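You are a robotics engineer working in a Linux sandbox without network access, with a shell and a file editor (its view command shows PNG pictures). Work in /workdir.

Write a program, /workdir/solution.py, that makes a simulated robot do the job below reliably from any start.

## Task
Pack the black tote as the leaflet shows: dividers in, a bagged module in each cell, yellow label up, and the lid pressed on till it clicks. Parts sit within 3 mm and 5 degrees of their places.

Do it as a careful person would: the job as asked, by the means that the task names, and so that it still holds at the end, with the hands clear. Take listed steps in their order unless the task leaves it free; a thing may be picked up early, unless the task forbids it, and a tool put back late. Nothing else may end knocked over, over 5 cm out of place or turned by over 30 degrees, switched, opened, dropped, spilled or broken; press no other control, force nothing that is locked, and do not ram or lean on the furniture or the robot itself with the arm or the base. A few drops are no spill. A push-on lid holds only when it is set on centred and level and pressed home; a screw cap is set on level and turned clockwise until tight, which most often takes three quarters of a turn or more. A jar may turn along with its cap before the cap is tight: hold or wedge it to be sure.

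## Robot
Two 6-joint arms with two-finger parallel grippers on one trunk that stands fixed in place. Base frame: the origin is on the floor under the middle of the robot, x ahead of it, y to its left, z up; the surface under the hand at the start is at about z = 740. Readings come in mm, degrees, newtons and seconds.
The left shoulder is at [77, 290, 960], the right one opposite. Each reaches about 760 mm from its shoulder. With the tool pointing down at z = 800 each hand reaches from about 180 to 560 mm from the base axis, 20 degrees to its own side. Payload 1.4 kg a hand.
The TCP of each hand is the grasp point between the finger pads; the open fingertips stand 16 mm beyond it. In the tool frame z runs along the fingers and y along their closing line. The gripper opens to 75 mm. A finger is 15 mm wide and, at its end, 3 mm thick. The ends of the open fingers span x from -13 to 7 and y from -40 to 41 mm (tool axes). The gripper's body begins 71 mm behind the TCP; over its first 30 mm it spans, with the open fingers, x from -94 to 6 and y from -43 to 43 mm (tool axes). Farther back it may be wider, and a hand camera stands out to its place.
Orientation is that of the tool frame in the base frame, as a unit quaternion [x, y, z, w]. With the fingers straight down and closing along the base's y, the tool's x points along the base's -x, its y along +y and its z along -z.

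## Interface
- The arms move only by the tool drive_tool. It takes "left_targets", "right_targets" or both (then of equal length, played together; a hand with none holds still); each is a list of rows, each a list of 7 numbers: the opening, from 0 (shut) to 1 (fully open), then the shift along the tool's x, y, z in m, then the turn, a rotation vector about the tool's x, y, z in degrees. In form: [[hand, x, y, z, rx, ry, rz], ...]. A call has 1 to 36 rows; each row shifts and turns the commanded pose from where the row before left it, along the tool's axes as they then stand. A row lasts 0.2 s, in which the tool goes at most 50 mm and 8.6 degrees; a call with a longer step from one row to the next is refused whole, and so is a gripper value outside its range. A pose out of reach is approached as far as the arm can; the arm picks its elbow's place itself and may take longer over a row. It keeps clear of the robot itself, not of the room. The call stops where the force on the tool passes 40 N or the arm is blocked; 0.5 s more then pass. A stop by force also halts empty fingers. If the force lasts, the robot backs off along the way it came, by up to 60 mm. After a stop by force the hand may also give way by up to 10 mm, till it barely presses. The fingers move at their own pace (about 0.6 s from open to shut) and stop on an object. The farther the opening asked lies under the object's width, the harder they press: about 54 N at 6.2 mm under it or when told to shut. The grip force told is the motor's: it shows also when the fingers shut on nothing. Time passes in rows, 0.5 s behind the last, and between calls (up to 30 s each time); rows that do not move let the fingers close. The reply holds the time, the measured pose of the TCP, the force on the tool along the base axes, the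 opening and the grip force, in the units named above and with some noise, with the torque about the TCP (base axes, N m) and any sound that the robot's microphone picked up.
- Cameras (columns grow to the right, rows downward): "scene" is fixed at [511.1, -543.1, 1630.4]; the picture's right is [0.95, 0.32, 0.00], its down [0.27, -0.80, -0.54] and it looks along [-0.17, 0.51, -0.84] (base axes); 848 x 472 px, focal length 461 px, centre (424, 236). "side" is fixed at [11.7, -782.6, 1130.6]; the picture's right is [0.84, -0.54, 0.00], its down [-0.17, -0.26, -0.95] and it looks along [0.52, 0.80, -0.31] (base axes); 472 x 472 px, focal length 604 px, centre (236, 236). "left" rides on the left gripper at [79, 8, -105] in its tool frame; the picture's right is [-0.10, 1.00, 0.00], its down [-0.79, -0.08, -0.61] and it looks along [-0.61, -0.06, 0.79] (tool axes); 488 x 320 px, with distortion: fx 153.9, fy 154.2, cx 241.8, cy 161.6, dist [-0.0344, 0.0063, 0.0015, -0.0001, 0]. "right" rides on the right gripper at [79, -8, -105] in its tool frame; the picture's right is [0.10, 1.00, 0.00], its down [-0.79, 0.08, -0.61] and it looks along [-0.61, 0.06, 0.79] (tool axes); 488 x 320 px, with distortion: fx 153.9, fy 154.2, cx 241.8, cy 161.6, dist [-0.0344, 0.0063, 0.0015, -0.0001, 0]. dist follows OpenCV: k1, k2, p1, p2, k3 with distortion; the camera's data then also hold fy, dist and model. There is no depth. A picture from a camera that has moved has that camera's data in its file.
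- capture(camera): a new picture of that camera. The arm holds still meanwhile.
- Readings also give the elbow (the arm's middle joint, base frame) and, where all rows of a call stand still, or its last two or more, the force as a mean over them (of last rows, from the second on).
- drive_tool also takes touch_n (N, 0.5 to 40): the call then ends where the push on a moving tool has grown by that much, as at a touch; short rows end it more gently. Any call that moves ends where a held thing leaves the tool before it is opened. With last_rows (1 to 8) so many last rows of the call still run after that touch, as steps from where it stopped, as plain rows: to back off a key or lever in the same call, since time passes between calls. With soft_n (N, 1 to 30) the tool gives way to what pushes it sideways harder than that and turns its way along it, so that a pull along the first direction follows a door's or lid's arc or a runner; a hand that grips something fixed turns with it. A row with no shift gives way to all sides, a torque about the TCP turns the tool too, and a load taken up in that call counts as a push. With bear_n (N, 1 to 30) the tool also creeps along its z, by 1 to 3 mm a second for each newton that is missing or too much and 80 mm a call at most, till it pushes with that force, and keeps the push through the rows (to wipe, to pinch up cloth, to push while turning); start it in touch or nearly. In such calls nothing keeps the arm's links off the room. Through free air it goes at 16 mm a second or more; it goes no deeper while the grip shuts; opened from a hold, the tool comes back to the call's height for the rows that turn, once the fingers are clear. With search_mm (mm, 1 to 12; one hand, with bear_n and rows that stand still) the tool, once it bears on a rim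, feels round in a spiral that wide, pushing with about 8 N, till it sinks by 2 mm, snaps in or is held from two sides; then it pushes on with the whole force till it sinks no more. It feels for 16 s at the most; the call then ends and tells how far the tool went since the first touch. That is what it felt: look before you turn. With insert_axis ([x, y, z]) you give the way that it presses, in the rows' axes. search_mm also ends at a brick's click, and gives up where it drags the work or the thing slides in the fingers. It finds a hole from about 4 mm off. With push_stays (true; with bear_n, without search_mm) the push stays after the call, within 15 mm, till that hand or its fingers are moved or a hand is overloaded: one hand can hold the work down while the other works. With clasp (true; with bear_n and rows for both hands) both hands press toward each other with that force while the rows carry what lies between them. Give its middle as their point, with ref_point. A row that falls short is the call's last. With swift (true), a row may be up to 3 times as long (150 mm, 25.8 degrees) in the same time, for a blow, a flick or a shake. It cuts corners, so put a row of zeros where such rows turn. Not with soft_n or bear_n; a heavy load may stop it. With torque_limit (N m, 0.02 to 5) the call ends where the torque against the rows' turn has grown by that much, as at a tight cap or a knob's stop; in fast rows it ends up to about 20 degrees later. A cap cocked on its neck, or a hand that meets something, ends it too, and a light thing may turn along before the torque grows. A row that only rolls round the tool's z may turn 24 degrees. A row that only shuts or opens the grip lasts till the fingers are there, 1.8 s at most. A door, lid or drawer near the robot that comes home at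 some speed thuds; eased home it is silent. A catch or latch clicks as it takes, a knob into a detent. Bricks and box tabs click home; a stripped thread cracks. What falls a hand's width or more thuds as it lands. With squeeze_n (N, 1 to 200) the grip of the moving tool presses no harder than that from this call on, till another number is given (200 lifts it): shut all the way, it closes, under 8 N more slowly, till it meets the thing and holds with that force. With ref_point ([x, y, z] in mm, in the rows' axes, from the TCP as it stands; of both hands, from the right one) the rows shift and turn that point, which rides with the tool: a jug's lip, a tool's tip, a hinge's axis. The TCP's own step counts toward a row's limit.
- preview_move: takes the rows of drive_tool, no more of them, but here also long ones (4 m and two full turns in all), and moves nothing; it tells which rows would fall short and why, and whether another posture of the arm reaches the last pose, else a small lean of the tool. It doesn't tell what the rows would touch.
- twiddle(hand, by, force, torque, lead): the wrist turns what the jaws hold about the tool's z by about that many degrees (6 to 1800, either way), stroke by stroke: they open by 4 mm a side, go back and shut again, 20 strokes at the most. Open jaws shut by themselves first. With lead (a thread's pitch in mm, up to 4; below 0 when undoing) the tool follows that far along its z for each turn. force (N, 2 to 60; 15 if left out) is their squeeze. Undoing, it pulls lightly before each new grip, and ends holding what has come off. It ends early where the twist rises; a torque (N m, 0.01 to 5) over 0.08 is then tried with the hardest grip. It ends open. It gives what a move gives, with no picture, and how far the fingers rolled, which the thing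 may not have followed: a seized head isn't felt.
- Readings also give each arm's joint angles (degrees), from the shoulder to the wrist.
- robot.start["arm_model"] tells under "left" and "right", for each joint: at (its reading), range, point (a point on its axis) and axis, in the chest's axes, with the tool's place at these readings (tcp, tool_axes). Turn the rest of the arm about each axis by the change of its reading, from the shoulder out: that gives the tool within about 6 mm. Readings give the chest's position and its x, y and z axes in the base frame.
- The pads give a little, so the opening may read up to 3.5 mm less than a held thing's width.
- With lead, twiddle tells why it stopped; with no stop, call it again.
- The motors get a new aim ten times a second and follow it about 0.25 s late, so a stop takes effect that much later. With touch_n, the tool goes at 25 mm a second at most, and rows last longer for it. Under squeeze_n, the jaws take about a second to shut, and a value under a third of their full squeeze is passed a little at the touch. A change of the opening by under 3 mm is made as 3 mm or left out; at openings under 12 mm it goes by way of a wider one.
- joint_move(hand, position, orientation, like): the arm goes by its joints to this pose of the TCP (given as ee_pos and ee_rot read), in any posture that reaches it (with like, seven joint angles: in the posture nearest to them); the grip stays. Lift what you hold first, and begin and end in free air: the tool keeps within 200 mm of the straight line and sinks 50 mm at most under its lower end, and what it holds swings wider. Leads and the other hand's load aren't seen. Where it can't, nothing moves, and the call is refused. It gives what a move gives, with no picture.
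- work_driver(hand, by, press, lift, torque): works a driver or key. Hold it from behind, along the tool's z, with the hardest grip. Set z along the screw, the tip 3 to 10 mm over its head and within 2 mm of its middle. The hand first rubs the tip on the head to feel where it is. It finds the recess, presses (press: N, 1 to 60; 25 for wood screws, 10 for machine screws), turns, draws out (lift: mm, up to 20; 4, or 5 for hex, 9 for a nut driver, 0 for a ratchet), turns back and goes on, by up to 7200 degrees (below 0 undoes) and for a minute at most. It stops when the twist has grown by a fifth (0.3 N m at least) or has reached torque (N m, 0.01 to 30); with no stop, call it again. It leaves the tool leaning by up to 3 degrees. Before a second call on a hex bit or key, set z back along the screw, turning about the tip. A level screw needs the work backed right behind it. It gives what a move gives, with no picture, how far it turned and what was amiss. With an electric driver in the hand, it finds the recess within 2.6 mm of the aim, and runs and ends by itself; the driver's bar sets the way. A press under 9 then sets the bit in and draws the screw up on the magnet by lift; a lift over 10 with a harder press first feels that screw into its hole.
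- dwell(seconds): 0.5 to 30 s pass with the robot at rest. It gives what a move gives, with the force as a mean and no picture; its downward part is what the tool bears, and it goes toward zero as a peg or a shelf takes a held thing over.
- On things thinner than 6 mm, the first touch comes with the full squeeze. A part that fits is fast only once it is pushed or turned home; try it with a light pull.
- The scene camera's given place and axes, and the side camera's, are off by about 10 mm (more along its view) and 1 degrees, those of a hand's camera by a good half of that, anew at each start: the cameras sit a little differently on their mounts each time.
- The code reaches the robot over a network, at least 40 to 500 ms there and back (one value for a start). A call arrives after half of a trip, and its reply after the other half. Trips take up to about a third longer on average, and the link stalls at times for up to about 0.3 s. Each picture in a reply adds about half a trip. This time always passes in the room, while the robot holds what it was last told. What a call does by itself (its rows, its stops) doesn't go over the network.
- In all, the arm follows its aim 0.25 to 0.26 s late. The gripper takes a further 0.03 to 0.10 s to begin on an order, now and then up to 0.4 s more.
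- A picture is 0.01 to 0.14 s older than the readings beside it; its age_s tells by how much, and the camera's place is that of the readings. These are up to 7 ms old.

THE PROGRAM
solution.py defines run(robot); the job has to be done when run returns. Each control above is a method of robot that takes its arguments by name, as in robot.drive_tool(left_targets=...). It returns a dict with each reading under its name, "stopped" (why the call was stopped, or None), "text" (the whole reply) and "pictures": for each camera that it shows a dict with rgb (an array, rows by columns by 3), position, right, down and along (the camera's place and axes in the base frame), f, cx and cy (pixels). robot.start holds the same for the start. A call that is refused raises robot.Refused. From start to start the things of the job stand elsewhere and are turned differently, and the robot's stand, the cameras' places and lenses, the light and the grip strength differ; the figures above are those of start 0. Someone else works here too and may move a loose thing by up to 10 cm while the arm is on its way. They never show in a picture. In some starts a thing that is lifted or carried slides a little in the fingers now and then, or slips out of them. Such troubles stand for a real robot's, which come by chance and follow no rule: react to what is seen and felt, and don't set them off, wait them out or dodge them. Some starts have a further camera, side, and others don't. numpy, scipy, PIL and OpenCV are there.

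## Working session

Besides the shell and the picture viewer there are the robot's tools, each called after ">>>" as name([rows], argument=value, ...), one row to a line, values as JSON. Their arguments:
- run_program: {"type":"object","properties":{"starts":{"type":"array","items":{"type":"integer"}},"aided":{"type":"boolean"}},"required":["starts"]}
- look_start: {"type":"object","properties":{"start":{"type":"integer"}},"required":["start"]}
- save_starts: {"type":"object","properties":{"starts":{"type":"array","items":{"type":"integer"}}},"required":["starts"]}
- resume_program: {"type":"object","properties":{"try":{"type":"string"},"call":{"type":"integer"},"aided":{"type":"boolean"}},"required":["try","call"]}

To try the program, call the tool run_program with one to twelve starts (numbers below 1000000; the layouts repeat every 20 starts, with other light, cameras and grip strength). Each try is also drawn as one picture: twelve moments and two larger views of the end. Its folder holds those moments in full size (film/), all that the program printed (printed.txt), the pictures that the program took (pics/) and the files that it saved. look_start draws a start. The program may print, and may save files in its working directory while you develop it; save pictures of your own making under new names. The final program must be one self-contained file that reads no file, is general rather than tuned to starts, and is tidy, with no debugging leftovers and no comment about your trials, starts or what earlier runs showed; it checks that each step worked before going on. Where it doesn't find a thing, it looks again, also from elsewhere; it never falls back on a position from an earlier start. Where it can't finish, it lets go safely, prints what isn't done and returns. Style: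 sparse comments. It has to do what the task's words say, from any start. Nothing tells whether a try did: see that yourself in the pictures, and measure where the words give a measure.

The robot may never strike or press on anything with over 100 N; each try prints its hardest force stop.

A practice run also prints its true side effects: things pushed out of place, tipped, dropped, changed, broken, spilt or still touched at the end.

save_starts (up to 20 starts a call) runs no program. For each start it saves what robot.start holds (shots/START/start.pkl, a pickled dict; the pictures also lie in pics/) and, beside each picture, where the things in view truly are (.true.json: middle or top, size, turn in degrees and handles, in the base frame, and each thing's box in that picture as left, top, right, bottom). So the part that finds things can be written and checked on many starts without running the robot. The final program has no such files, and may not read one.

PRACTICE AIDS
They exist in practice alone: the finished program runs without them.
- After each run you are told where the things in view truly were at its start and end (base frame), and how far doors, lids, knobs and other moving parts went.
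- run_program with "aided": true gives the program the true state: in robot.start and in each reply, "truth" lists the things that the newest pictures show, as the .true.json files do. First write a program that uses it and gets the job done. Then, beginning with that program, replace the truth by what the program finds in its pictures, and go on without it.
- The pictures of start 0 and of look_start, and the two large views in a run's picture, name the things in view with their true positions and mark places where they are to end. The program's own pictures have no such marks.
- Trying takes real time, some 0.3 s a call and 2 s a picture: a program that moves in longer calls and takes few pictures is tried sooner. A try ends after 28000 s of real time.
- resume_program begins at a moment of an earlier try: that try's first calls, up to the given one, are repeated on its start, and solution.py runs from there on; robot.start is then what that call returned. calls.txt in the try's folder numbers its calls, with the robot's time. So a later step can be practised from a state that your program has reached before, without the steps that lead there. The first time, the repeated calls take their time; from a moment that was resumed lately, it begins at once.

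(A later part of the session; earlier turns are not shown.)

View /workdir/runs/038_start401/film.png

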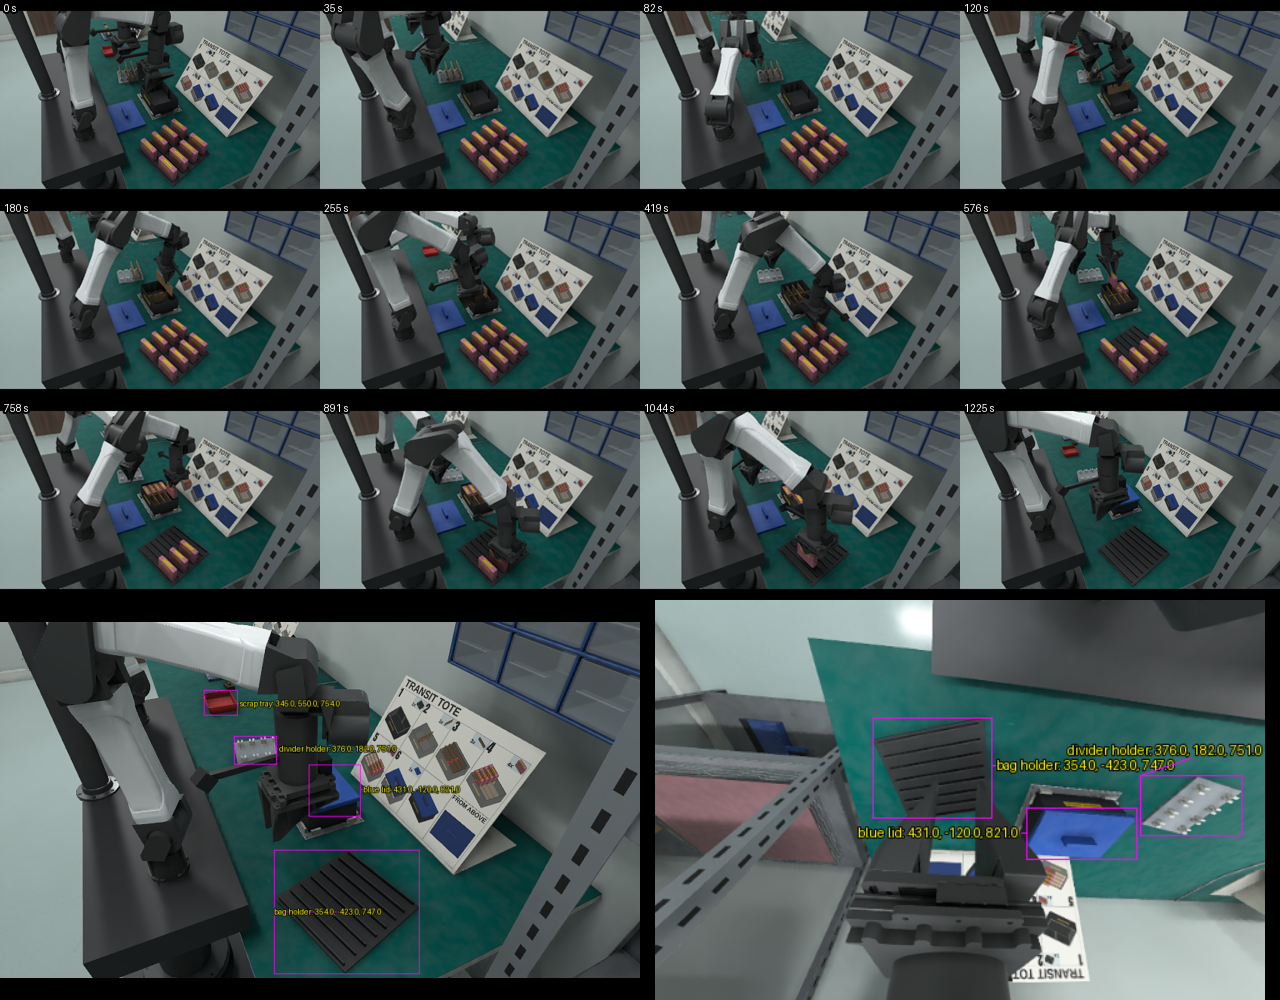

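>>> run_program(starts=[403,404,405,407,410,413,416,418], aided=false)

```text
start 403: the program ran to its end; ended at 1108 s after 655 calls; force stops 0; side effects: none; picture: runs/039_start403/film.png
truly, at the start (base frame, mm): short divider middle [346.0, 248.0, 772.0], turned -88.0 degrees; long divider middle [385.0, 250.0, 772.0], turned -88.0 degrees; long divider middle [421.0, 251.0, 772.0], turned -88.0 degrees; long divider middle [457.0, 253.0, 772.0], turned -88.0 degrees; bagged module middle [258.0, -309.0, 774.0], turned -82.0 degrees; bagged module middle [311.0, -301.0, 774.0], turned -82.0 degrees; bagged module middle [365.0, -294.0, 774.0], turned -82.0 degrees; bagged module middle [418.0, -286.0, 774.0], turned -82.0 degrees; bagged module middle [273.0, -412.0, 774.0], turned -82.0 degrees; bagged module middle [326.0, -404.0, 774.0], turned -82.0 degrees; bagged module middle [380.0, -397.0, 774.0], turned -82.0 degrees; bagged module middle [433.0, -389.0, 774.0], turned -82.0 degrees; blue lid middle [247.0, -106.0, 758.0], turned -97.0 degrees; divider holder middle [402.0, 251.0, 751.0], turned -88.0 degrees; black tote middle [430.0, -70.0, 777.0], turned -90.0 degrees; bag holder middle [346.0, -349.0, 747.0], turned -82.0 degrees
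truly, at the end (base frame, mm): short divider middle [429.0, -71.0, 773.0], turned 0.0 degrees; long divider middle [398.0, -71.0, 773.0], turned -90.0 degrees; long divider middle [429.0, -71.0, 773.0], turned -90.0 degrees; long divider middle [460.0, -71.0, 773.0], turned -90.0 degrees; bagged module middle [383.0, -25.0, 776.0], turned -90.0 degrees; bagged module middle [413.0, -26.0, 776.0], turned -90.0 degrees; bagged module middle [444.0, -27.0, 776.0], turned -90.0 degrees; bagged module middle [472.0, -26.0, 776.0], turned -91.0 degrees; bagged module middle [382.0, -118.0, 776.0], turned -90.0 degrees; bagged module middle [414.0, -115.0, 776.0], turned -90.0 degrees; bagged module middle [444.0, -115.0, 776.0], turned -90.0 degrees; bagged module middle [476.0, -116.0, 776.0], turned -90.0 degrees; blue lid middle [429.0, -71.0, 821.0], turned -90.0 degrees; bag holder middle [345.0, -349.0, 747.0], turned -82.0 degrees; divider holder middle [402.0, 251.0, 751.0], turned -88.0 degrees; scrap tray middle [345.0, 600.0, 754.0], turned -93.0 degrees
The tote is packed and its lid has clicked.

start 404: the program ran to its end; ended at 1220 s after 748 calls; force stops 0; side effects: none; picture: runs/039_start404/film.png
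truly, at the start (base frame, mm): short divider middle [243.0, 187.0, 772.0], turned -82.0 degrees; long divider middle [282.0, 192.0, 772.0], turned -82.0 degrees; long divider middle [318.0, 197.0, 772.0], turned -82.0 degrees; long divider middle [353.0, 202.0, 772.0], turned -82.0 degrees; bagged module middle [337.0, -261.0, 774.0], turned -85.0 degrees; bagged module middle [391.0, -257.0, 774.0], turned -85.0 degrees; bagged module middle [445.0, -252.0, 774.0], turned -85.0 degrees; bagged module middle [499.0, -248.0, 774.0], turned -85.0 degrees; bagged module middle [345.0, -365.0, 774.0], turned -85.0 degrees; bagged module middle [399.0, -360.0, 774.0], turned -85.0 degrees; bagged module middle [453.0, -356.0, 774.0], turned -85.0 degrees; bagged module middle [507.0, -352.0, 774.0], turned -85.0 degrees; blue lid middle [306.0, -68.0, 758.0], turned -91.0 degrees; divider holder middle [299.0, 195.0, 751.0], turned -82.0 degrees; black tote middle [480.0, -20.0, 777.0], turned -90.0 degrees; bag holder middle [422.0, -306.0, 747.0], turned -85.0 degrees
truly, at the end (base frame, mm): short divider middle [480.0, -19.0, 773.0], turned 0.0 degrees; long divider middle [449.0, -20.0, 773.0], turned -90.0 degrees; long divider middle [480.0, -20.0, 773.0], turned -90.0 degrees; long divider middle [511.0, -20.0, 773.0], turned -90.0 degrees; bagged module middle [526.0, 24.0, 776.0], turned -90.0 degrees; bagged module middle [434.0, 26.0, 776.0], turned -90.0 degrees; bagged module middle [465.0, 25.0, 776.0], turned -91.0 degrees; bagged module middle [496.0, 26.0, 776.0], turned -90.0 degrees; bagged module middle [435.0, -63.0, 776.0], turned -91.0 degrees; bagged module middle [465.0, -64.0, 776.0], turned -91.0 degrees; bagged module middle [497.0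, -64.0, 776.0], turned -90.0 degrees; bagged module middle [527.0, -65.0, 776.0], turned -90.0 degrees; blue lid middle [480.0, -20.0, 821.0], turned -91.0 degrees; divider holder middle [299.0, 195.0, 751.0], turned -82.0 degrees; bag holder middle [422.0, -306.0, 747.0], turned -85.0 degrees; scrap tray middle [395.0, 650.0, 754.0], turned -93.0 degrees
the left arm was stopped on its way; trying again
The tote is packed and its lid has clicked.

start 405: the program ran to its end; ended at 1250 s after 683 calls; force stops 0; side effects: none; picture: runs/039_start405/film.png
truly, at the start (base frame, mm): short divider middle [348.0, 100.0, 772.0], turned -75.0 degrees; long divider middle [385.0, 110.0, 772.0], turned -75.0 degrees; long divider middle [420.0, 119.0, 772.0], turned -75.0 degrees; long divider middle [455.0, 128.0, 772.0], turned -75.0 degrees; bagged module middle [347.0, -375.0, 774.0], turned -75.0 degrees; bagged module middle [399.0, -361.0, 774.0], turned -75.0 degrees; bagged module middle [451.0, -347.0, 774.0], turned -75.0 degrees; bagged module middle [503.0, -332.0, 774.0], turned -75.0 degrees; bagged module middle [374.0, -476.0, 774.0], turned -75.0 degrees; bagged module middle [426.0, -461.0, 774.0], turned -75.0 degrees; bagged module middle [479.0, -447.0, 774.0], turned -75.0 degrees; bagged module middle [531.0, -433.0, 774.0], turned -75.0 degrees; blue lid middle [298.0, -147.0, 758.0], turned 81.0 degrees; scrap tray middle [395.0, 550.0, 754.0], turned -93.0 degrees; bag holder middle [439.0, -404.0, 747.0], turned -75.0 degrees; divider holder middle [402.0, 114.0, 751.0], turned -75.0 degrees
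truly, at the end (base frame, mm): short divider middle [481.0, -121.0, 773.0], turned 180.0 degrees; long divider middle [511.0, -120.0, 773.0], turned -90.0 degrees; long divider middle [480.0, -121.0, 773.0], turned -90.0 degrees; long divider middle [450.0, -120.0, 773.0], turned -90.0 degrees; bagged module middle [435.0, -75.0, 776.0], turned -90.0 degrees; bagged module middle [465.0, -75.0, 776.0], turned -90.0 degrees; bagged module middle [496.0, -76.0, 776.0], turned -90.0 degrees; bagged module middle [527.0, -75.0, 776.0], turned -90.0 degrees; bagged module middle [434.0, -166.0, 776.0], turned -90.0 degrees; bagged module middle [465.0, -165.0, 776.0], turned -90.0 degrees; bagged module middle [496.0, -165.0, 776.0], turned -90.0 degrees; bagged module middle [527.0, -166.0, 776.0], turned -90.0 degrees; blue lid middle [481.0, -121.0, 821.0], turned 90.0 degrees; bag holder middle [439.0, -404.0, 747.0], turned -75.0 degrees; scrap tray middle [395.0, 550.0, 754.0], turned -93.0 degrees; divider holder middle [402.0, 114.0, 751.0], turned -75.0 degrees
the lid has been moved; trying again
The tote is packed and its lid has clicked.

start 407: the program ran to its end; ended at 1445 s after 710 calls; force stops 0; side effects: none; picture: runs/039_start407/film.png
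truly, at the start (base frame, mm): short divider middle [350.0, 227.0, 772.0], turned -67.0 degrees; long divider middle [386.0, 242.0, 772.0], turned -67.0 degrees; long divider middle [419.0, 257.0, 772.0], turned -67.0 degrees; long divider middle [452.0, 271.0, 772.0], turned -67.0 degrees; bagged module middle [329.0, -246.0, 774.0], turned -125.0 degrees; bagged module middle [373.0, -278.0, 774.0], turned -125.0 degrees; bagged module middle [417.0, -309.0, 774.0], turned -125.0 degrees; bagged module middle [461.0, -340.0, 774.0], turned -125.0 degrees; bagged module middle [269.0, -331.0, 774.0], turned -125.0 degrees; bagged module middle [313.0, -362.0, 774.0], turned -125.0 degrees; bagged module middle [357.0, -394.0, 774.0], turned -125.0 degrees; bagged module middle [401.0, -425.0, 774.0], turned -125.0 degrees; blue lid middle [253.0, -31.0, 758.0], turned -89.0 degrees; black tote middle [430.0, -20.0, 777.0], turned -90.0 degrees; bag holder middle [365.0, -336.0, 747.0], turned -125.0 degrees; divider holder middle [402.0, 249.0, 751.0], turned -67.0 degrees
truly, at the end (base frame, mm): short divider middle [430.0, -21.0, 773.0], turned 0.0 degrees; long divider middle [461.0, -21.0, 773.0], turned -90.0 degrees; long divider middle [431.0, -21.0, 773.0], turned -90.0 degrees; long divider middle [400.0, -21.0, 773.0], turned -90.0 degrees; bagged module middle [477.0, 24.0, 776.0], turned -90.0 degrees; bagged module middle [445.0, 23.0, 776.0], turned -90.0 degrees; bagged module middle [415.0, 23.0, 776.0], turned -90.0 degrees; bagged module middle [385.0, 25.0, 776.0], turned -91.0 degrees; bagged module middle [476.0, -66.0, 776.0], turned -90.0 degrees; bagged module middle [446.0, -65.0, 776.0], turned -90.0 degrees; bagged module middle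 [415.0, -66.0, 776.0], turned -90.0 degrees; bagged module middle [383.0, -65.0, 776.0], turned -90.0 degrees; blue lid middle [430.0, -21.0, 821.0], turned -90.0 degrees; bag holder middle [365.0, -335.0, 747.0], turned -125.0 degrees; divider holder middle [402.0, 249.0, 751.0], turned -67.0 degrees; scrap tray middle [345.0, 650.0, 754.0], turned -93.0 degrees
the lid has been moved; trying again
the lid slipped out; trying again
The tote is packed and its lid has clicked.

start 410: the program ran to its end; ended at 1356 s after 769 calls; force stops 0; side effects: none; picture: runs/039_start410/film.png
truly, at the start (base frame, mm): short divider middle [427.0, 304.0, 772.0], turned -54.0 degrees; long divider middle [458.0, 327.0, 772.0], turned -54.0 degrees; long divider middle [488.0, 348.0, 772.0], turned -54.0 degrees; long divider middle [517.0, 369.0, 772.0], turned -54.0 degrees; bagged module middle [350.0, -179.0, 774.0], turned -123.0 degrees; bagged module middle [396.0, -208.0, 774.0], turned -123.0 degrees; bagged module middle [441.0, -237.0, 774.0], turned -123.0 degrees; bagged module middle [486.0, -267.0, 774.0], turned -123.0 degrees; bagged module middle [294.0, -266.0, 774.0], turned -123.0 degrees; bagged module middle [339.0, -295.0, 774.0], turned -123.0 degrees; bagged module middle [385.0, -325.0, 774.0], turned -123.0 degrees; bagged module middle [430.0, -354.0, 774.0], turned -123.0 degrees; blue lid middle [290.0, 29.0, 758.0], turned -88.0 degrees; bag holder middle [390.0, -266.0, 747.0], turned -123.0 degrees; black tote middle [480.0, 30.0, 777.0], turned -90.0 degrees; divider holder middle [472.0, 337.0, 751.0], turned -54.0 degrees
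truly, at the end (base frame, mm): short divider middle [480.0, 31.0, 773.0], turned 0.0 degrees; long divider middle [511.0, 30.0, 773.0], turned -90.0 degrees; long divider middle [480.0, 31.0, 773.0], turned -90.0 degrees; long divider middle [449.0, 31.0, 773.0], turned -90.0 degrees; bagged module middle [527.0, 75.0, 776.0], turned -91.0 degrees; bagged module middle [496.0, 75.0, 776.0], turned -90.0 degrees; bagged module middle [466.0, 75.0, 776.0], turned -90.0 degrees; bagged module middle [431.0, 76.0, 776.0], turned -90.0 degrees; bagged module middle [495.0, -14.0, 776.0], turned -91.0 degrees; bagged module middle [526.0, -14.0, 776.0], turned -90.0 degrees; bagged module middle [465.0, -14.0, 776.0], turned -90.0 degrees; bagged module middle [432.0, -15.0, 776.0], turned -90.0 degrees; blue lid middle [480.0, 31.0, 821.0], turned -90.0 degrees; bag holder middle [390.0, -266.0, 747.0], turned -123.0 degrees; divider holder middle [472.0, 337.0, 751.0], turned -54.0 degrees; scrap tray middle [395.0, 700.0, 754.0], turned -93.0 degrees
The tote is packed and its lid has clicked.

start 413: the program ran to its end; ended at 1149 s after 732 calls; force stops 0; side effects: none; picture: runs/039_start413/film.png
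truly, at the start (base frame, mm): short divider middle [418.0, 358.0, 772.0], turned -124.0 degrees; long divider middle [451.0, 337.0, 772.0], turned -124.0 degrees; long divider middle [480.0, 317.0, 772.0], turned -124.0 degrees; long divider middle [510.0, 296.0, 772.0], turned -124.0 degrees; bagged module middle [362.0, -199.0, 774.0], turned -75.0 degrees; bagged module middle [414.0, -185.0, 774.0], turned -75.0 degrees; bagged module middle [466.0, -170.0, 774.0], turned -75.0 degrees; bagged module middle [518.0, -156.0, 774.0], turned -75.0 degrees; bagged module middle [389.0, -299.0, 774.0], turned -75.0 degrees; bagged module middle [441.0, -285.0, 774.0], turned -75.0 degrees; bagged module middle [493.0, -271.0, 774.0], turned -75.0 degrees; bagged module middle [545.0, -256.0, 774.0], turned -75.0 degrees; blue lid middle [306.0, 57.0, 758.0], turned -96.0 degrees; black tote middle [480.0, 30.0, 777.0], turned -90.0 degrees; divider holder middle [465.0, 327.0, 751.0], turned -124.0 degrees; bag holder middle [453.0, -228.0, 747.0], turned -75.0 degrees
truly, at the end (base frame, mm): short divider middle [480.0, 29.0, 773.0], turned -180.0 degrees; long divider middle [448.0, 29.0, 773.0], turned -90.0 degrees; long divider middle [479.0, 30.0, 773.0], turned -90.0 degrees; long divider middle [510.0, 30.0, 773.0], turned -90.0 degrees; bagged module middle [527.0, 74.0, 776.0], turned -90.0 degrees; bagged module middle [495.0, 73.0, 776.0], turned -90.0 degrees; bagged module middle [434.0, 74.0, 776.0], turned -90.0 degrees; bagged module middle [464.0, 75.0, 776.0], turned -90.0 degrees; bagged module middle [434.0, -15.0, 776.0], turned -90.0 degrees; bagged module middle [495.0, -15.0, 776.0], turned -90.0 degrees; bagged module middle [526.0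, -16.0, 776.0], turned -90.0 degrees; bagged module middle [463.0, -15.0, 776.0], turned -90.0 degrees; blue lid middle [480.0, 29.0, 821.0], turned -90.0 degrees; divider holder middle [465.0, 327.0, 751.0], turned -124.0 degrees; bag holder middle [453.0, -228.0, 747.0], turned -75.0 degrees; scrap tray middle [395.0, 700.0, 754.0], turned -93.0 degrees
The tote is packed and its lid has clicked.

start 416: the program ran to its end; ended at 1169 s after 731 calls; force stops 0; side effects: none; picture: runs/039_start416/film.png
truly, at the start (base frame, mm): short divider middle [328.0, 348.0, 772.0], turned -68.0 degrees; long divider middle [364.0, 362.0, 772.0], turned -68.0 degrees; long divider middle [397.0, 376.0, 772.0], turned -68.0 degrees; long divider middle [430.0, 389.0, 772.0], turned -68.0 degrees; bagged module middle [235.0, -211.0, 774.0], turned -66.0 degrees; bagged module middle [284.0, -189.0, 774.0], turned -66.0 degrees; bagged module middle [334.0, -167.0, 774.0], turned -66.0 degrees; bagged module middle [383.0, -145.0, 774.0], turned -66.0 degrees; bagged module middle [278.0, -306.0, 774.0], turned -66.0 degrees; bagged module middle [327.0, -284.0, 774.0], turned -66.0 degrees; bagged module middle [376.0, -261.0, 774.0], turned -66.0 degrees; bagged module middle [425.0, -239.0, 774.0], turned -66.0 degrees; blue lid middle [248.0, 72.0, 758.0], turned -85.0 degrees; divider holder middle [379.0, 369.0, 751.0], turned -68.0 degrees; bag holder middle [330.0, -225.0, 747.0], turned -66.0 degrees; black tote middle [430.0, 80.0, 777.0], turned -90.0 degrees
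truly, at the end (base frame, mm): short divider middle [429.0, 80.0, 773.0], turned 0.0 degrees; long divider middle [460.0, 80.0, 773.0], turned -90.0 degrees; long divider middle [430.0, 80.0, 773.0], turned -90.0 degrees; long divider middle [398.0, 79.0, 773.0], turned -90.0 degrees; bagged module middle [382.0, 124.0, 776.0], turned -90.0 degrees; bagged module middle [414.0, 125.0, 776.0], turned -91.0 degrees; bagged module middle [445.0, 124.0, 776.0], turned -91.0 degrees; bagged module middle [476.0, 124.0, 776.0], turned -90.0 degrees; bagged module middle [383.0, 35.0, 776.0], turned -90.0 degrees; bagged module middle [414.0, 36.0, 776.0], turned -90.0 degrees; bagged module middle [444.0, 35.0, 776.0], turned -90.0 degrees; bagged module middle [476.0, 34.0, 776.0], turned -90.0 degrees; blue lid middle [429.0, 80.0, 821.0], turned -90.0 degrees; divider holder middle [379.0, 369.0, 751.0], turned -68.0 degrees; bag holder middle [330.0, -225.0, 747.0], turned -66.0 degrees; black tote middle [429.0, 80.0, 777.0], turned -90.0 degrees
the lid slipped out; trying again
The tote is packed and its lid has clicked.

start 418: the program ran to its end; ended at 1200 s after 702 calls; force stops 0; side effects: none; picture: runs/039_start418/film.png
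truly, at the start (base frame, mm): short divider middle [406.0, 212.0, 772.0], turned -100.0 degrees; long divider middle [445.0, 206.0, 772.0], turned -100.0 degrees; long divider middle [480.0, 200.0, 772.0], turned -100.0 degrees; long divider middle [516.0, 194.0, 772.0], turned -100.0 degrees; bagged module middle [354.0, -198.0, 774.0], turned -113.0 degrees; bagged module middle [404.0, -219.0, 774.0], turned -113.0 degrees; bagged module middle [454.0, -240.0, 774.0], turned -113.0 degrees; bagged module middle [503.0, -261.0, 774.0], turned -113.0 degrees; bagged module middle [314.0, -294.0, 774.0], turned -113.0 degrees; bagged module middle [364.0, -315.0, 774.0], turned -113.0 degrees; bagged module middle [413.0, -336.0, 774.0], turned -113.0 degrees; bagged module middle [463.0, -357.0, 774.0], turned -113.0 degrees; blue lid middle [287.0, -17.0, 758.0], turned -86.0 degrees; bag holder middle [409.0, -278.0, 747.0], turned -113.0 degrees; divider holder middle [461.0, 203.0, 751.0], turned -100.0 degrees; black tote middle [480.0, -20.0, 777.0], turned -90.0 degrees
truly, at the end (base frame, mm): short divider middle [479.0, -21.0, 773.0], turned 0.0 degrees; long divider middle [449.0, -21.0, 773.0], turned -90.0 degrees; long divider middle [479.0, -20.0, 773.0], turned -90.0 degrees; long divider middle [510.0, -20.0, 773.0], turned -90.0 degrees; bagged module middle [525.0, 25.0, 776.0], turned -90.0 degrees; bagged module middle [493.0, 24.0, 776.0], turned -90.0 degrees; bagged module middle [464.0, 24.0, 776.0], turned -90.0 degrees; bagged module middle [432.0, 25.0, 776.0], turned -89.0 degrees; bagged module middle [464.0, -66.0, 776.0], turned -90.0 degrees; bagged module middle [495.0, -65.0, 776.0], turned -90.0 degrees; bagged module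 middle [526.0, -65.0, 776.0], turned -90.0 degrees; bagged module middle [434.0, -66.0, 776.0], turned -90.0 degrees; blue lid middle [480.0, -21.0, 821.0], turned -90.0 degrees; bag holder middle [408.0, -277.0, 747.0], turned -113.0 degrees; scrap tray middle [395.0, 650.0, 754.0], turned -93.0 degrees; divider holder middle [461.0, 203.0, 751.0], turned -100.0 degrees
The tote is packed and its lid has clicked.
```

```bash
cd /workdir && cat > ends/039.txt <<'EOF'
403 short divider middle [429.0, -71.0, 773.0], turned 0.0 degrees; long divider middle [398.0, -71.0, 773.0], turned -90.0 degrees; long divider middle [429.0, -71.0, 773.0], turned -90.0 degrees; long divider middle [460.0, -71.0, 773.0], turned -90.0 degrees; bagged module middle [383.0, -25.0, 776.0], turned -90.0 degrees; bagged module middle [413.0, -26.0, 776.0], turned -90.0 degrees; bagged module middle [444.0, -27.0, 776.0], turned -90.0 degrees; bagged module middle [472.0, -26.0, 776.0], turned -91.0 degrees; bagged module middle [382.0, -118.0, 776.0], turned -90.0 degrees; bagged module middle [414.0, -115.0, 776.0], turned -90.0 degrees; bagged module middle [444.0, -115.0, 776.0], turned -90.0 degrees; bagged module middle [476.0, -116.0, 776.0], turned -90.0 degrees; blue lid middle [429.0, -71.0, 821.0], turned -90.0 degrees
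404 short divider middle [480.0, -19.0, 773.0], turned 0.0 degrees; long divider middle [449.0, -20.0, 773.0], turned -90.0 degrees; long divider middle [480.0, -20.0, 773.0], turned -90.0 degrees; long divider middle [511.0, -20.0, 773.0], turned -90.0 degrees; bagged module middle [526.0, 24.0, 776.0], turned -90.0 degrees; bagged module middle [434.0, 26.0, 776.0], turned -90.0 degrees; bagged module middle [465.0, 25.0, 776.0], turned -91.0 degrees; bagged module middle [496.0, 26.0, 776.0], turned -90.0 degrees; bagged module middle [435.0, -63.0, 776.0], turned -91.0 degrees; bagged module middle [465.0, -64.0, 776.0], turned -91.0 degrees; bagged module middle [497.0, -64.0, 776.0], turned -90.0 degrees; bagged module middle [527.0, -65.0, 776.0], turned -90.0 degrees; blue lid middle [480.0, -20.0, 821.0], turned -91.0 degrees
405 short divider middle [481.0, -121.0, 773.0], turned 180.0 degrees; long divider middle [511.0, -120.0, 773.0], turned -90.0 degrees; long divider middle [480.0, -121.0, 773.0], turned -90.0 degrees; long divider middle [450.0, -120.0, 773.0], turned -90.0 degrees; bagged module middle [435.0, -75.0, 776.0], turned -90.0 degrees; bagged module middle [465.0, -75.0, 776.0], turned -90.0 degrees; bagged module middle [496.0, -76.0, 776.0], turned -90.0 degrees; bagged module middle [527.0, -75.0, 776.0], turned -90.0 degrees; bagged module middle [434.0, -166.0, 776.0], turned -90.0 degrees; bagged module middle [465.0, -165.0, 776.0], turned -90.0 degrees; bagged module middle [496.0, -165.0, 776.0], turned -90.0 degrees; bagged module middle [527.0, -166.0, 776.0], turned -90.0 degrees; blue lid middle [481.0, -121.0, 821.0], turned 90.0 degrees
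407 short divider middle [430.0, -21.0, 773.0], turned 0.0 degrees; long divider middle [461.0, -21.0, 773.0], turned -90.0 degrees; long divider middle [431.0, -21.0, 773.0], turned -90.0 degrees; long divider middle [400.0, -21.0, 773.0], turned -90.0 degrees; bagged module middle [477.0, 24.0, 776.0], turned -90.0 degrees; bagged module middle [445.0, 23.0, 776.0], turned -90.0 degrees; bagged module middle [415.0, 23.0, 776.0], turned -90.0 degrees; bagged module middle [385.0, 25.0, 776.0], turned -91.0 degrees; bagged module middle [476.0, -66.0, 776.0], turned -90.0 degrees; bagged module middle [446.0, -65.0, 776.0], turned -90.0 degrees; bagged module middle [415.0, -66.0, 776.0], turned -90.0 degrees; bagged module middle [383.0, -65.0, 776.0], turned -90.0 degrees; blue lid middle [430.0, -21.0, 821.0], turned -90.0 degrees
410 short divider middle [480.0, 31.0, 773.0], turned 0.0 degrees; long divider middle [511.0, 30.0, 773.0], turned -90.0 degrees; long divider middle [480.0, 31.0, 773.0], turned -90.0 degrees; long divider middle [449.0, 31.0, 773.0], turned -90.0 degrees; bagged module middle [527.0, 75.0, 776.0], turned -91.0 degrees; bagged module middle [496.0, 75.0, 776.0], turned -90.0 degrees; bagged module middle [466.0, 75.0, 776.0], turned -90.0 degrees; bagged module middle [431.0, 76.0, 776.0], turned -90.0 degrees; bagged module middle [495.0, -14.0, 776.0], turned -91.0 degrees; bagged module middle [526.0, -14.0, 776.0], turned -90.0 degrees; bagged module middle [465.0, -14.0, 776.0], turned -90.0 degrees; bagged module middle [432.0, -15.0, 776.0], turned -90.0 degrees; blue lid middle [480.0, 31.0, 821.0], turned -90.0 degrees
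413 short divider middle [480.0, 29.0, 773.0], turned -180.0 degrees; long divider middle [448.0, 29.0, 773.0], turned -90.0 degrees; long divider middle [479.0, 30.0, 773.0], turned -90.0 degrees; long divider middle [510.0, 30.0, 773.0], turned -90.0 degrees; bagged module middle [527.0, 74.0, 776.0], turned -90.0 degrees; bagged module middle [495.0, 73.0, 776.0], turned -90.0 degrees; bagged module middle [434.0, 74.0, 776.0], turned -90.0 degrees; bagged module middle [464.0, 75.0, 776.0], turned -90.0 degrees; bagged module middle [434.0, -15.0, 776.0], turned -90.0 degrees; bagged module middle [495.0, -15.0, 776.0], turned -90.0 degrees; bagged module middle [526.0, -16.0, 776.0], turned -90.0 degrees; bagged module middle [463.0, -15.0, 776.0], turned -90.0 degrees; blue lid middle [480.0, 29.0, 821.0], turned -90.0 degrees
416 short divider middle [429.0, 80.0, 773.0], turned 0.0 degrees; long divider middle [460.0, 80.0, 773.0], turned -90.0 degrees; long divider middle [430.0, 80.0, 773.0], turned -90.0 degrees; long divider middle [398.0, 79.0, 773.0], turned -90.0 degrees; bagged module middle [382.0, 124.0, 776.0], turned -90.0 degrees; bagged module middle [414.0, 125.0, 776.0], turned -91.0 degrees; bagged module middle [445.0, 124.0, 776.0], turned -91.0 degrees; bagged module middle [476.0, 124.0, 776.0], turned -90.0 degrees; bagged module middle [383.0, 35.0, 776.0], turned -90.0 degrees; bagged module middle [414.0, 36.0, 776.0], turned -90.0 degrees; bagged module middle [444.0, 35.0, 776.0], turned -90.0 degrees; bagged module middle [476.0, 34.0, 776.0], turned -90.0 degrees; blue lid middle [429.0, 80.0, 821.0], turned -90.0 degrees
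418 short divider middle [479.0, -21.0, 773.0], turned 0.0 degrees; long divider middle [449.0, -21.0, 773.0], turned -90.0 degrees; long divider middle [479.0, -20.0, 773.0], turned -90.0 degrees; long divider middle [510.0, -20.0, 773.0], turned -90.0 degrees; bagged module middle [525.0, 25.0, 776.0], turned -90.0 degrees; bagged module middle [493.0, 24.0, 776.0], turned -90.0 degrees; bagged module middle [464.0, 24.0, 776.0], turned -90.0 degrees; bagged module middle [432.0, 25.0, 776.0], turned -89.0 degrees; bagged module middle [464.0, -66.0, 776.0], turned -90.0 degrees; bagged module middle [495.0, -65.0, 776.0], turned -90.0 degrees; bagged module middle [526.0, -65.0, 776.0], turned -90.0 degrees; bagged module middle [434.0, -66.0, 776.0], turned -90.0 degrees; blue lid middle [480.0, -21.0, 821.0], turned -90.0 degrees
EOF
python3 dev/measure.py ends/039.txt
```

```text
403 13/13 places; worst 3.5 mm bagged module [-3.5  0.5  0. ] at (46.5, 44.5, 776); next 2.5; worst turn 1 deg
404 13/13 places; worst 2.0 mm bagged module [1.5 1.2 0. ] at (-46.5, -44.5, 776); next 1.5; worst turn 1 deg
405 13/13 places; worst 1.5 mm bagged module [0.7 1.3 0. ] at (-46.5, 44.5, 776); next 1.4; worst turn 0 deg
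407 13/13 places; worst 2.0 mm bagged module [1.3 1.5 0. ] at (-46.5, 44.5, 776); next 0.8; worst turn 1 deg
410 13/13 places; worst 2.6 mm bagged module [-2.5  0.6  0. ] at (-46.5, 44.5, 776); next 2.1; worst turn 1 deg
413 13/13 places; worst 1.4 mm bagged module [-0.2  1.3  0. ] at (-15.5, 44.5, 776); next 1.3; worst turn 0 deg
416 13/13 places; worst 1.5 mm bagged module [ 0.4 -1.4  0. ] at (46.5, -44.5, 776); next 0.9; worst turn 1 deg
418 13/13 places; worst 2.1 mm bagged module [-2.1  0.3  0. ] at (15.5, 44.5, 776); next 1.7; worst turn 1 deg
```

View /workdir/runs/039_start407/film.png

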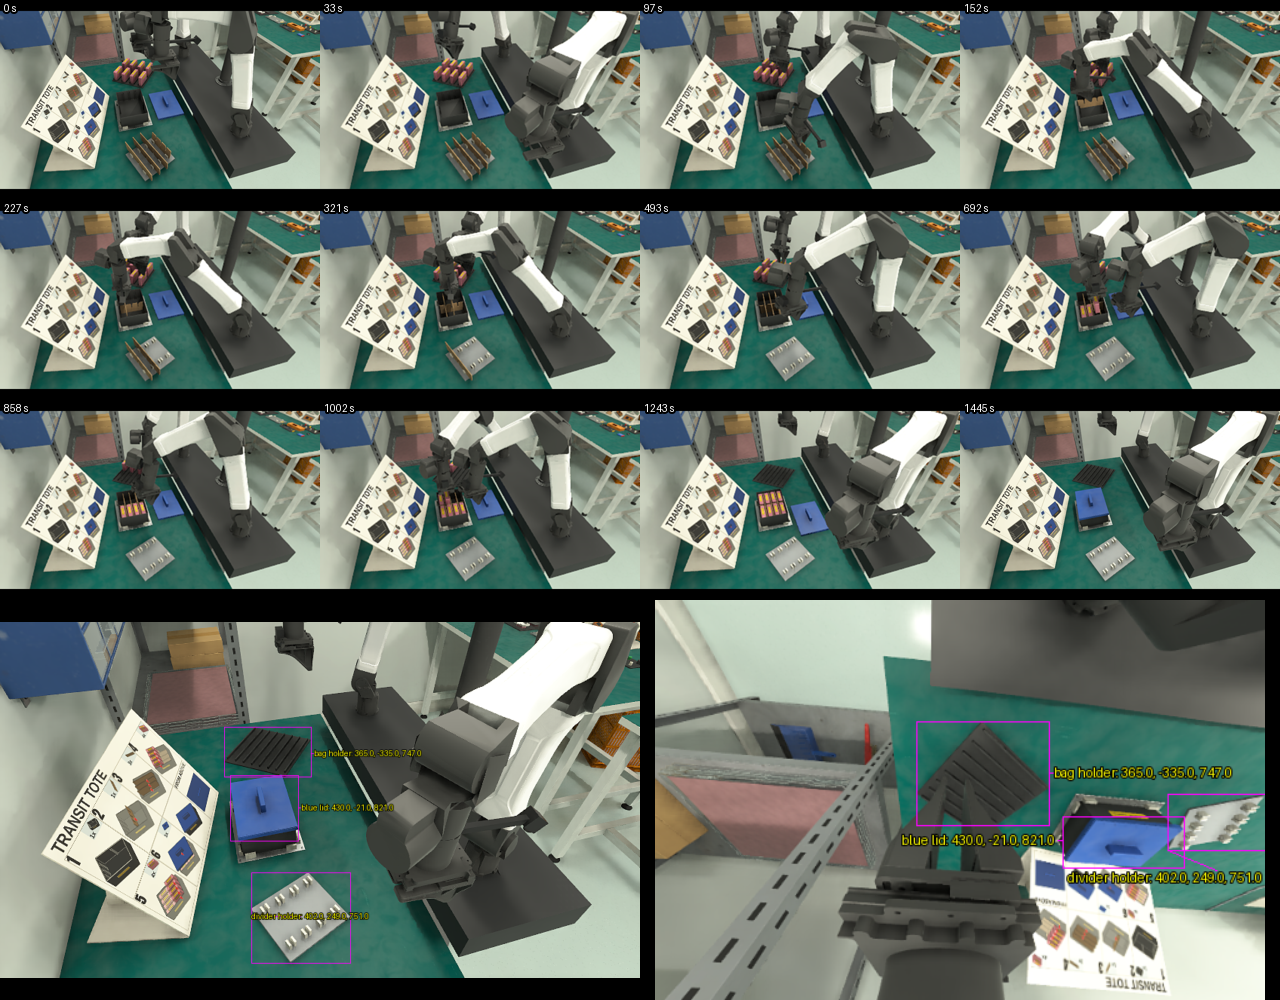

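```bash
cd /workdir && ls runs/039_start403/pics | wc -l && ls runs/039_start403/pics | head -8 && cat dev/drops.py && cat dev/m_try.py && cat build.sh && cat dev/rec.py && grep -n "# dev" src/*.py && df -h . | tail -1
```

```text
328
000_left.json
000_left.png
000_right.json
000_right.png
000_scene.json
000_scene.png
000_side.json
000_side.png
"""drops.py runs: for each module (lengthwise, lateral; base axes y, x): true offset before opening, after, and the estimates"""
import sys; sys.path.insert(0,'/workdir/dev')
from lib import *
rows=[]
for key in [a for a in sys.argv[1:] if a!='-v']:
    run=key.split('/')[-1]; F=Fake(run); TR=pickle.load(open(f'/workdir/runs/{run}/trace.pkl','rb'))
    tote=None; prev=None
    for i,(a,b) in enumerate(zip(TR,TR[1:])):
        held=[x for x in a['things'] if x[2] and x[0]>8]
        if not held or any(x[2] for x in b['things']): continue
        k=held[0][0]; hand=held[0][2]
        def true(n):
            tr=F.L[n][1].get('truth',[]); T=[x for x in b['things'] if x[0]==k][0][1]
            m=[x for x in tr if 'module' in x['name']]; t=[x for x in tr if 'black tote' in x['name']]
            if not m or not t: return None
            x=min(m,key=lambda x:np.linalg.norm((x['centre']-T[:3,3])[:2])); return np.r_[np.array(x['centre'])-t[0]['centre'],x.get('tilt',0)]
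        def est(t):
            g=lambda k:[x for x in t['things'] if x[0]==k][0]
            tt=g(1)[1]; d=apply(inv(tt)@g(k)[1],[0,0,29]); s=np.sign(tt[1,0]); return np.array([-s*d[1],s*d[0]]),g(k)[3]
        opens=[n for n in range(a['call'],b['call']) if F.L[n][0][0]=='drive_tool' and F.L[n][0][1].get(hand+'_targets',[[0]])[0][0]>0.1]
        if not opens or true(opens[0]-1) is None or true(opens[0]+1) is None or true(a['call']) is None and true(a['call']-1) is None: continue
        t0=true(a['call']) if true(a['call']) is not None else true(a['call']-1)
        t1,t2=true(opens[0]-1),true(opens[0]+1); seat=np.array([(np.floor(t2[0]/31)+.5)*31,44.5*np.sign(t2[1])])
        j=i+2 if i+2<len(TR) and TR[i+2]['call']==b['call']+1 else i+1
        e=est(TR[j]); sg=np.sign(seat)
        row=np.r_[est(a)[0]-t0[:2],t1[:2]-seat,t2[:2]-t1[:2],t2[:2]-seat,e[0]-t2[:2],t1[2]+1,abs(seat[0])>20]; rows.append(np.r_[row[:10]*np.tile(sg,5),row[10:]])
        if '-v' in sys.argv or np.linalg.norm(row[6:8])>2.6: print(run[4:],i,hand[0],seat,'esterr',row[:2].round(1),'at release',row[2:4],'h',row[10],'tilt',t1[3],'drop',row[4:6],'end',row[6:8],'end esterr',row[8:10].round(1),e[1])
R=np.array(rows)
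for nm,m in (('inner',R[:,11]==0),('outer',R[:,11]==1)):
    print(nm,m.sum(),'(outward +) esterr, at release, drop, end, end esterr\n mean',R[m,:11].mean(0),'\n std ',R[m,:11].std(0))


def run(robot):
    robot = Recorder(robot)
    job = resumed(robot, open('/workdir/tmp/from').read().strip()) if robot.start['t'] > 1 else Packer(robot)
    try:
        globals().get('meddle', lambda job: None)(job)
        job.pack()
    except Exception as e:
        import traceback
        print(repr(e)[:200]); log(traceback.format_exc()[-900:])
        robot.dwell(seconds=1); job.look(*job.arms); robot.capture(camera='scene')
    job.report(); job.leave(); robot.save()
#!/bin/bash
cd /workdir; cat src/*.py > solution.py
if [ -n "$1" ]; then cat dev/rec.py "$@" >> solution.py; fi
python3 -c "import solution"


class Recorder:
    def __init__(self, robot):
        self.robot, self.start, self.Refused = robot, robot.start, robot.Refused
        self.log, self.base = [('start', robot.start)], 0

    def __getattr__(self, name):
        def call(**kw):
            reply = getattr(self.robot, name)(**kw)
            self.log.append(((name, kw), reply))
            if name != 'capture':
                extra = [l for l in reply['text'].split('\n') if not l.startswith(('t:', 'left_', 'right_', 'chest', 'stops so far')) and 'joints allow' not in l]
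                if extra: log('   TEXT', len(self.log) - 1, ' | '.join(extra)[:300])
            return reply
        return call

    def save(self):
        import pickle
        pickle.dump(self.log, open('log.pkl', 'wb'))
        pickle.dump(TRACE, open('trace.pkl', 'wb'))
        open('log.txt', 'w').write('\n'.join(LINES) + '\n')


LINES, TRACE = [], []


def log(*a):
    f = lambda x: '[' + ' '.join('%.1f' % v for v in x) + ']' if isinstance(x, np.ndarray) else '%.2f' % x if isinstance(x, (float, np.floating)) else '(' + ','.join(f(v) for v in x) + ')' if isinstance(x, tuple) else str(x)
    LINES.append('p%d ' % (len(TRACE) - 1) + ' '.join(f(x) for x in a))


def trace(job, found, again=False):
    sc = job.scene
    if again: del TRACE[-len(job.views):]
    for k, view in enumerate(job.views):
        arm = view.camera.parent
        TRACE.append(dict(call=len(job.robot.log) - len(job.views) + k, hand=arm.hand,
                          arms={a.hand: (a.camera.place, a.offsets.place, a.sag.place, a.shoulder.place, a.slack.copy()) for a in sc.arms},
                          things=[(sc.all.index(t), t.T, getattr(t.parent, 'hand', None), tuple(map(int, found[t]))) for t in sc.known]))


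SNAPS = {}


def registry(sc):
    return sc.all + [x for a in sc.arms for x in (a, a.shoulder, a.offsets, a.sag, a.camera)] + [None]


def snapshot(job):
    import pickle
    sc = job.scene; R = registry(sc)
    reply = job.robot.dwell(seconds=0.5)
    for a in sc.arms: a.note(reply)
    n = job.robot.base + len(job.robot.log) - 1
    SNAPS[n] = dict(things={i: (x.place, R.index(x.parent) if hasattr(x, 'parent') else None, getattr(x, 'leeway', None)) for i, x in enumerate(R) if hasattr(x, 'place')},
                    members=[R.index(m) for m in sc.belief.members], cov=sc.belief.cov.copy(), watcher=R.index(job.watcher), t=reply['t'],
                    arms=[(a.opening, R.index(a.held), a.slack.copy(), a.aimed, a.width) for a in sc.arms], seen={i: x.last_seen for i, x in enumerate(R) if hasattr(x, 'last_seen')})
    log('SNAP', n, reply['t'])
    pickle.dump(SNAPS, open('snaps.pkl', 'wb'))


def resumed(robot, run):
    """A Packer in the state that an earlier try had at this moment."""
    import pickle
    now = robot.start
    n, S = min(pickle.load(open(f'/workdir/runs/{run}/snaps.pkl', 'rb')).items(), key=lambda kv: abs(kv[1]['t'] - now['t']))
    robot.start = pickle.load(open(f'/workdir/runs/{run}/log.pkl', 'rb'))[0][1]
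    robot.log = [('start', robot.start), (('dwell', {}), now)]; robot.base = n - 1
    job = Packer(robot); sc = job.scene; R = registry(sc)
    for a in sc.arms: a.note(now)
    for i, (place, parent, leeway) in S['things'].items():
        R[i].place = place
        if parent is not None: R[i].parent, R[i].leeway = R[parent], leeway
    sc.belief.members, sc.belief.cov, job.watcher = [R[i] for i in S['members']], S['cov'], R[S['watcher']]
    for a, (o, h, s, aimed, *w) in zip(sc.arms, S['arms']): a.opening, a.held, a.slack, a.solved, a.aimed, a.width = o, R[h], s, None, aimed, (w or [0])[0]
    for i, x in S.get('seen', {}).items(): R[i].last_seen = x
    return job


def traced(job, found):
    trace(job, found)
    return found
src/e_belief.py:87:        log('align', pixels, guesses[np.argmax(score)], max(score), len(local))  # dev
src/f_arm.py:42:        self.reply = reply  # dev
src/f_arm.py:192:        log('fingers', tuple(found[self.fingers]), twist(inv(self.mount) @ self.camera.place))  # dev
src/g_scene.py:118:            log('doubt', *[(tuple(found[view]), tuple(again[view])) for view in doubtful])  # dev
src/g_scene.py:126:                before = part.place  # dev
src/g_scene.py:132:                    log('slid', twist(inv(before) @ part.place), tuple(found[part]), tuple(again[part]))  # dev
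src/g_scene.py:176:            log('lying', part.name, met, shown, slots, part.centre, part.T[2, :3])  # dev
src/g_scene.py:229:        log('search', base.name, score, framed, spot)  # dev
src/i_job.py:18:        self.robot = robot  # dev
src/i_job.py:59:        return traced(self, self.scene.read(self.views))  # dev
src/i_job.py:115:        if scene.known: return  # dev
src/i_job.py:160:        log('at part', tuple(found[part]), part.T[:3, 3])  # dev
src/i_job.py:177:            log('gripped', arm.gap, arm.reply[arm.hand + '_finger_force'], arm.force, twist(inv(arm.T) @ part.T @ grip.pose))  # dev
src/i_job.py:219:            log('meet', stop, tuple(found[part]), twist(inv(taker.T) @ part.T @ grip.pose))  # dev
src/i_job.py:251:            log('plan', part.name, route[0], *[(a.hand, g.pose[:3, 3], twist(g.pose @ DOWN)[3:]) for a, g in route[2]])  # dev
src/i_job.py:280:            log('held', tuple(found[part]), tuple(found[scene.tote]), 'in tote', twist(inv(scene.tote.T) @ part.T))  # dev
src/i_job.py:298:        log('  cen', miss)  # dev
src/i_job.py:323:            log('  low', twist(inv(self.scene.tote.T @ seat) @ part.T), arm.force, arm.behind)  # dev
src/i_job.py:346:        log('release', end, twist(inv(scene.tote.T @ seat) @ part.T), arm.force, room(scene, arm.T, gap))  # dev
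src/i_job.py:348:        log('opened', arm.gap, twist(inv(scene.tote.T @ seat) @ part.T))  # dev
src/i_job.py:358:        trace(self, found, True)  # dev
src/i_job.py:360:        log('PLACED', part.name, tuple(found[part]), off)  # dev
src/i_job.py:385:            log('press', stop, twist(inv(scene.tote.T @ seat) @ lid.T), arm.force)  # dev
src/i_job.py:395:        log('LID', arm.clicked, tuple(found[lid]), twist(inv(seat) @ lid.place))  # dev
src/i_job.py:427:                    snapshot(self)  # dev
src/i_job.py:429:                    log('SETBACK', setback)  # dev
/dev/vda        252G  5.5G   76G   7% /
```

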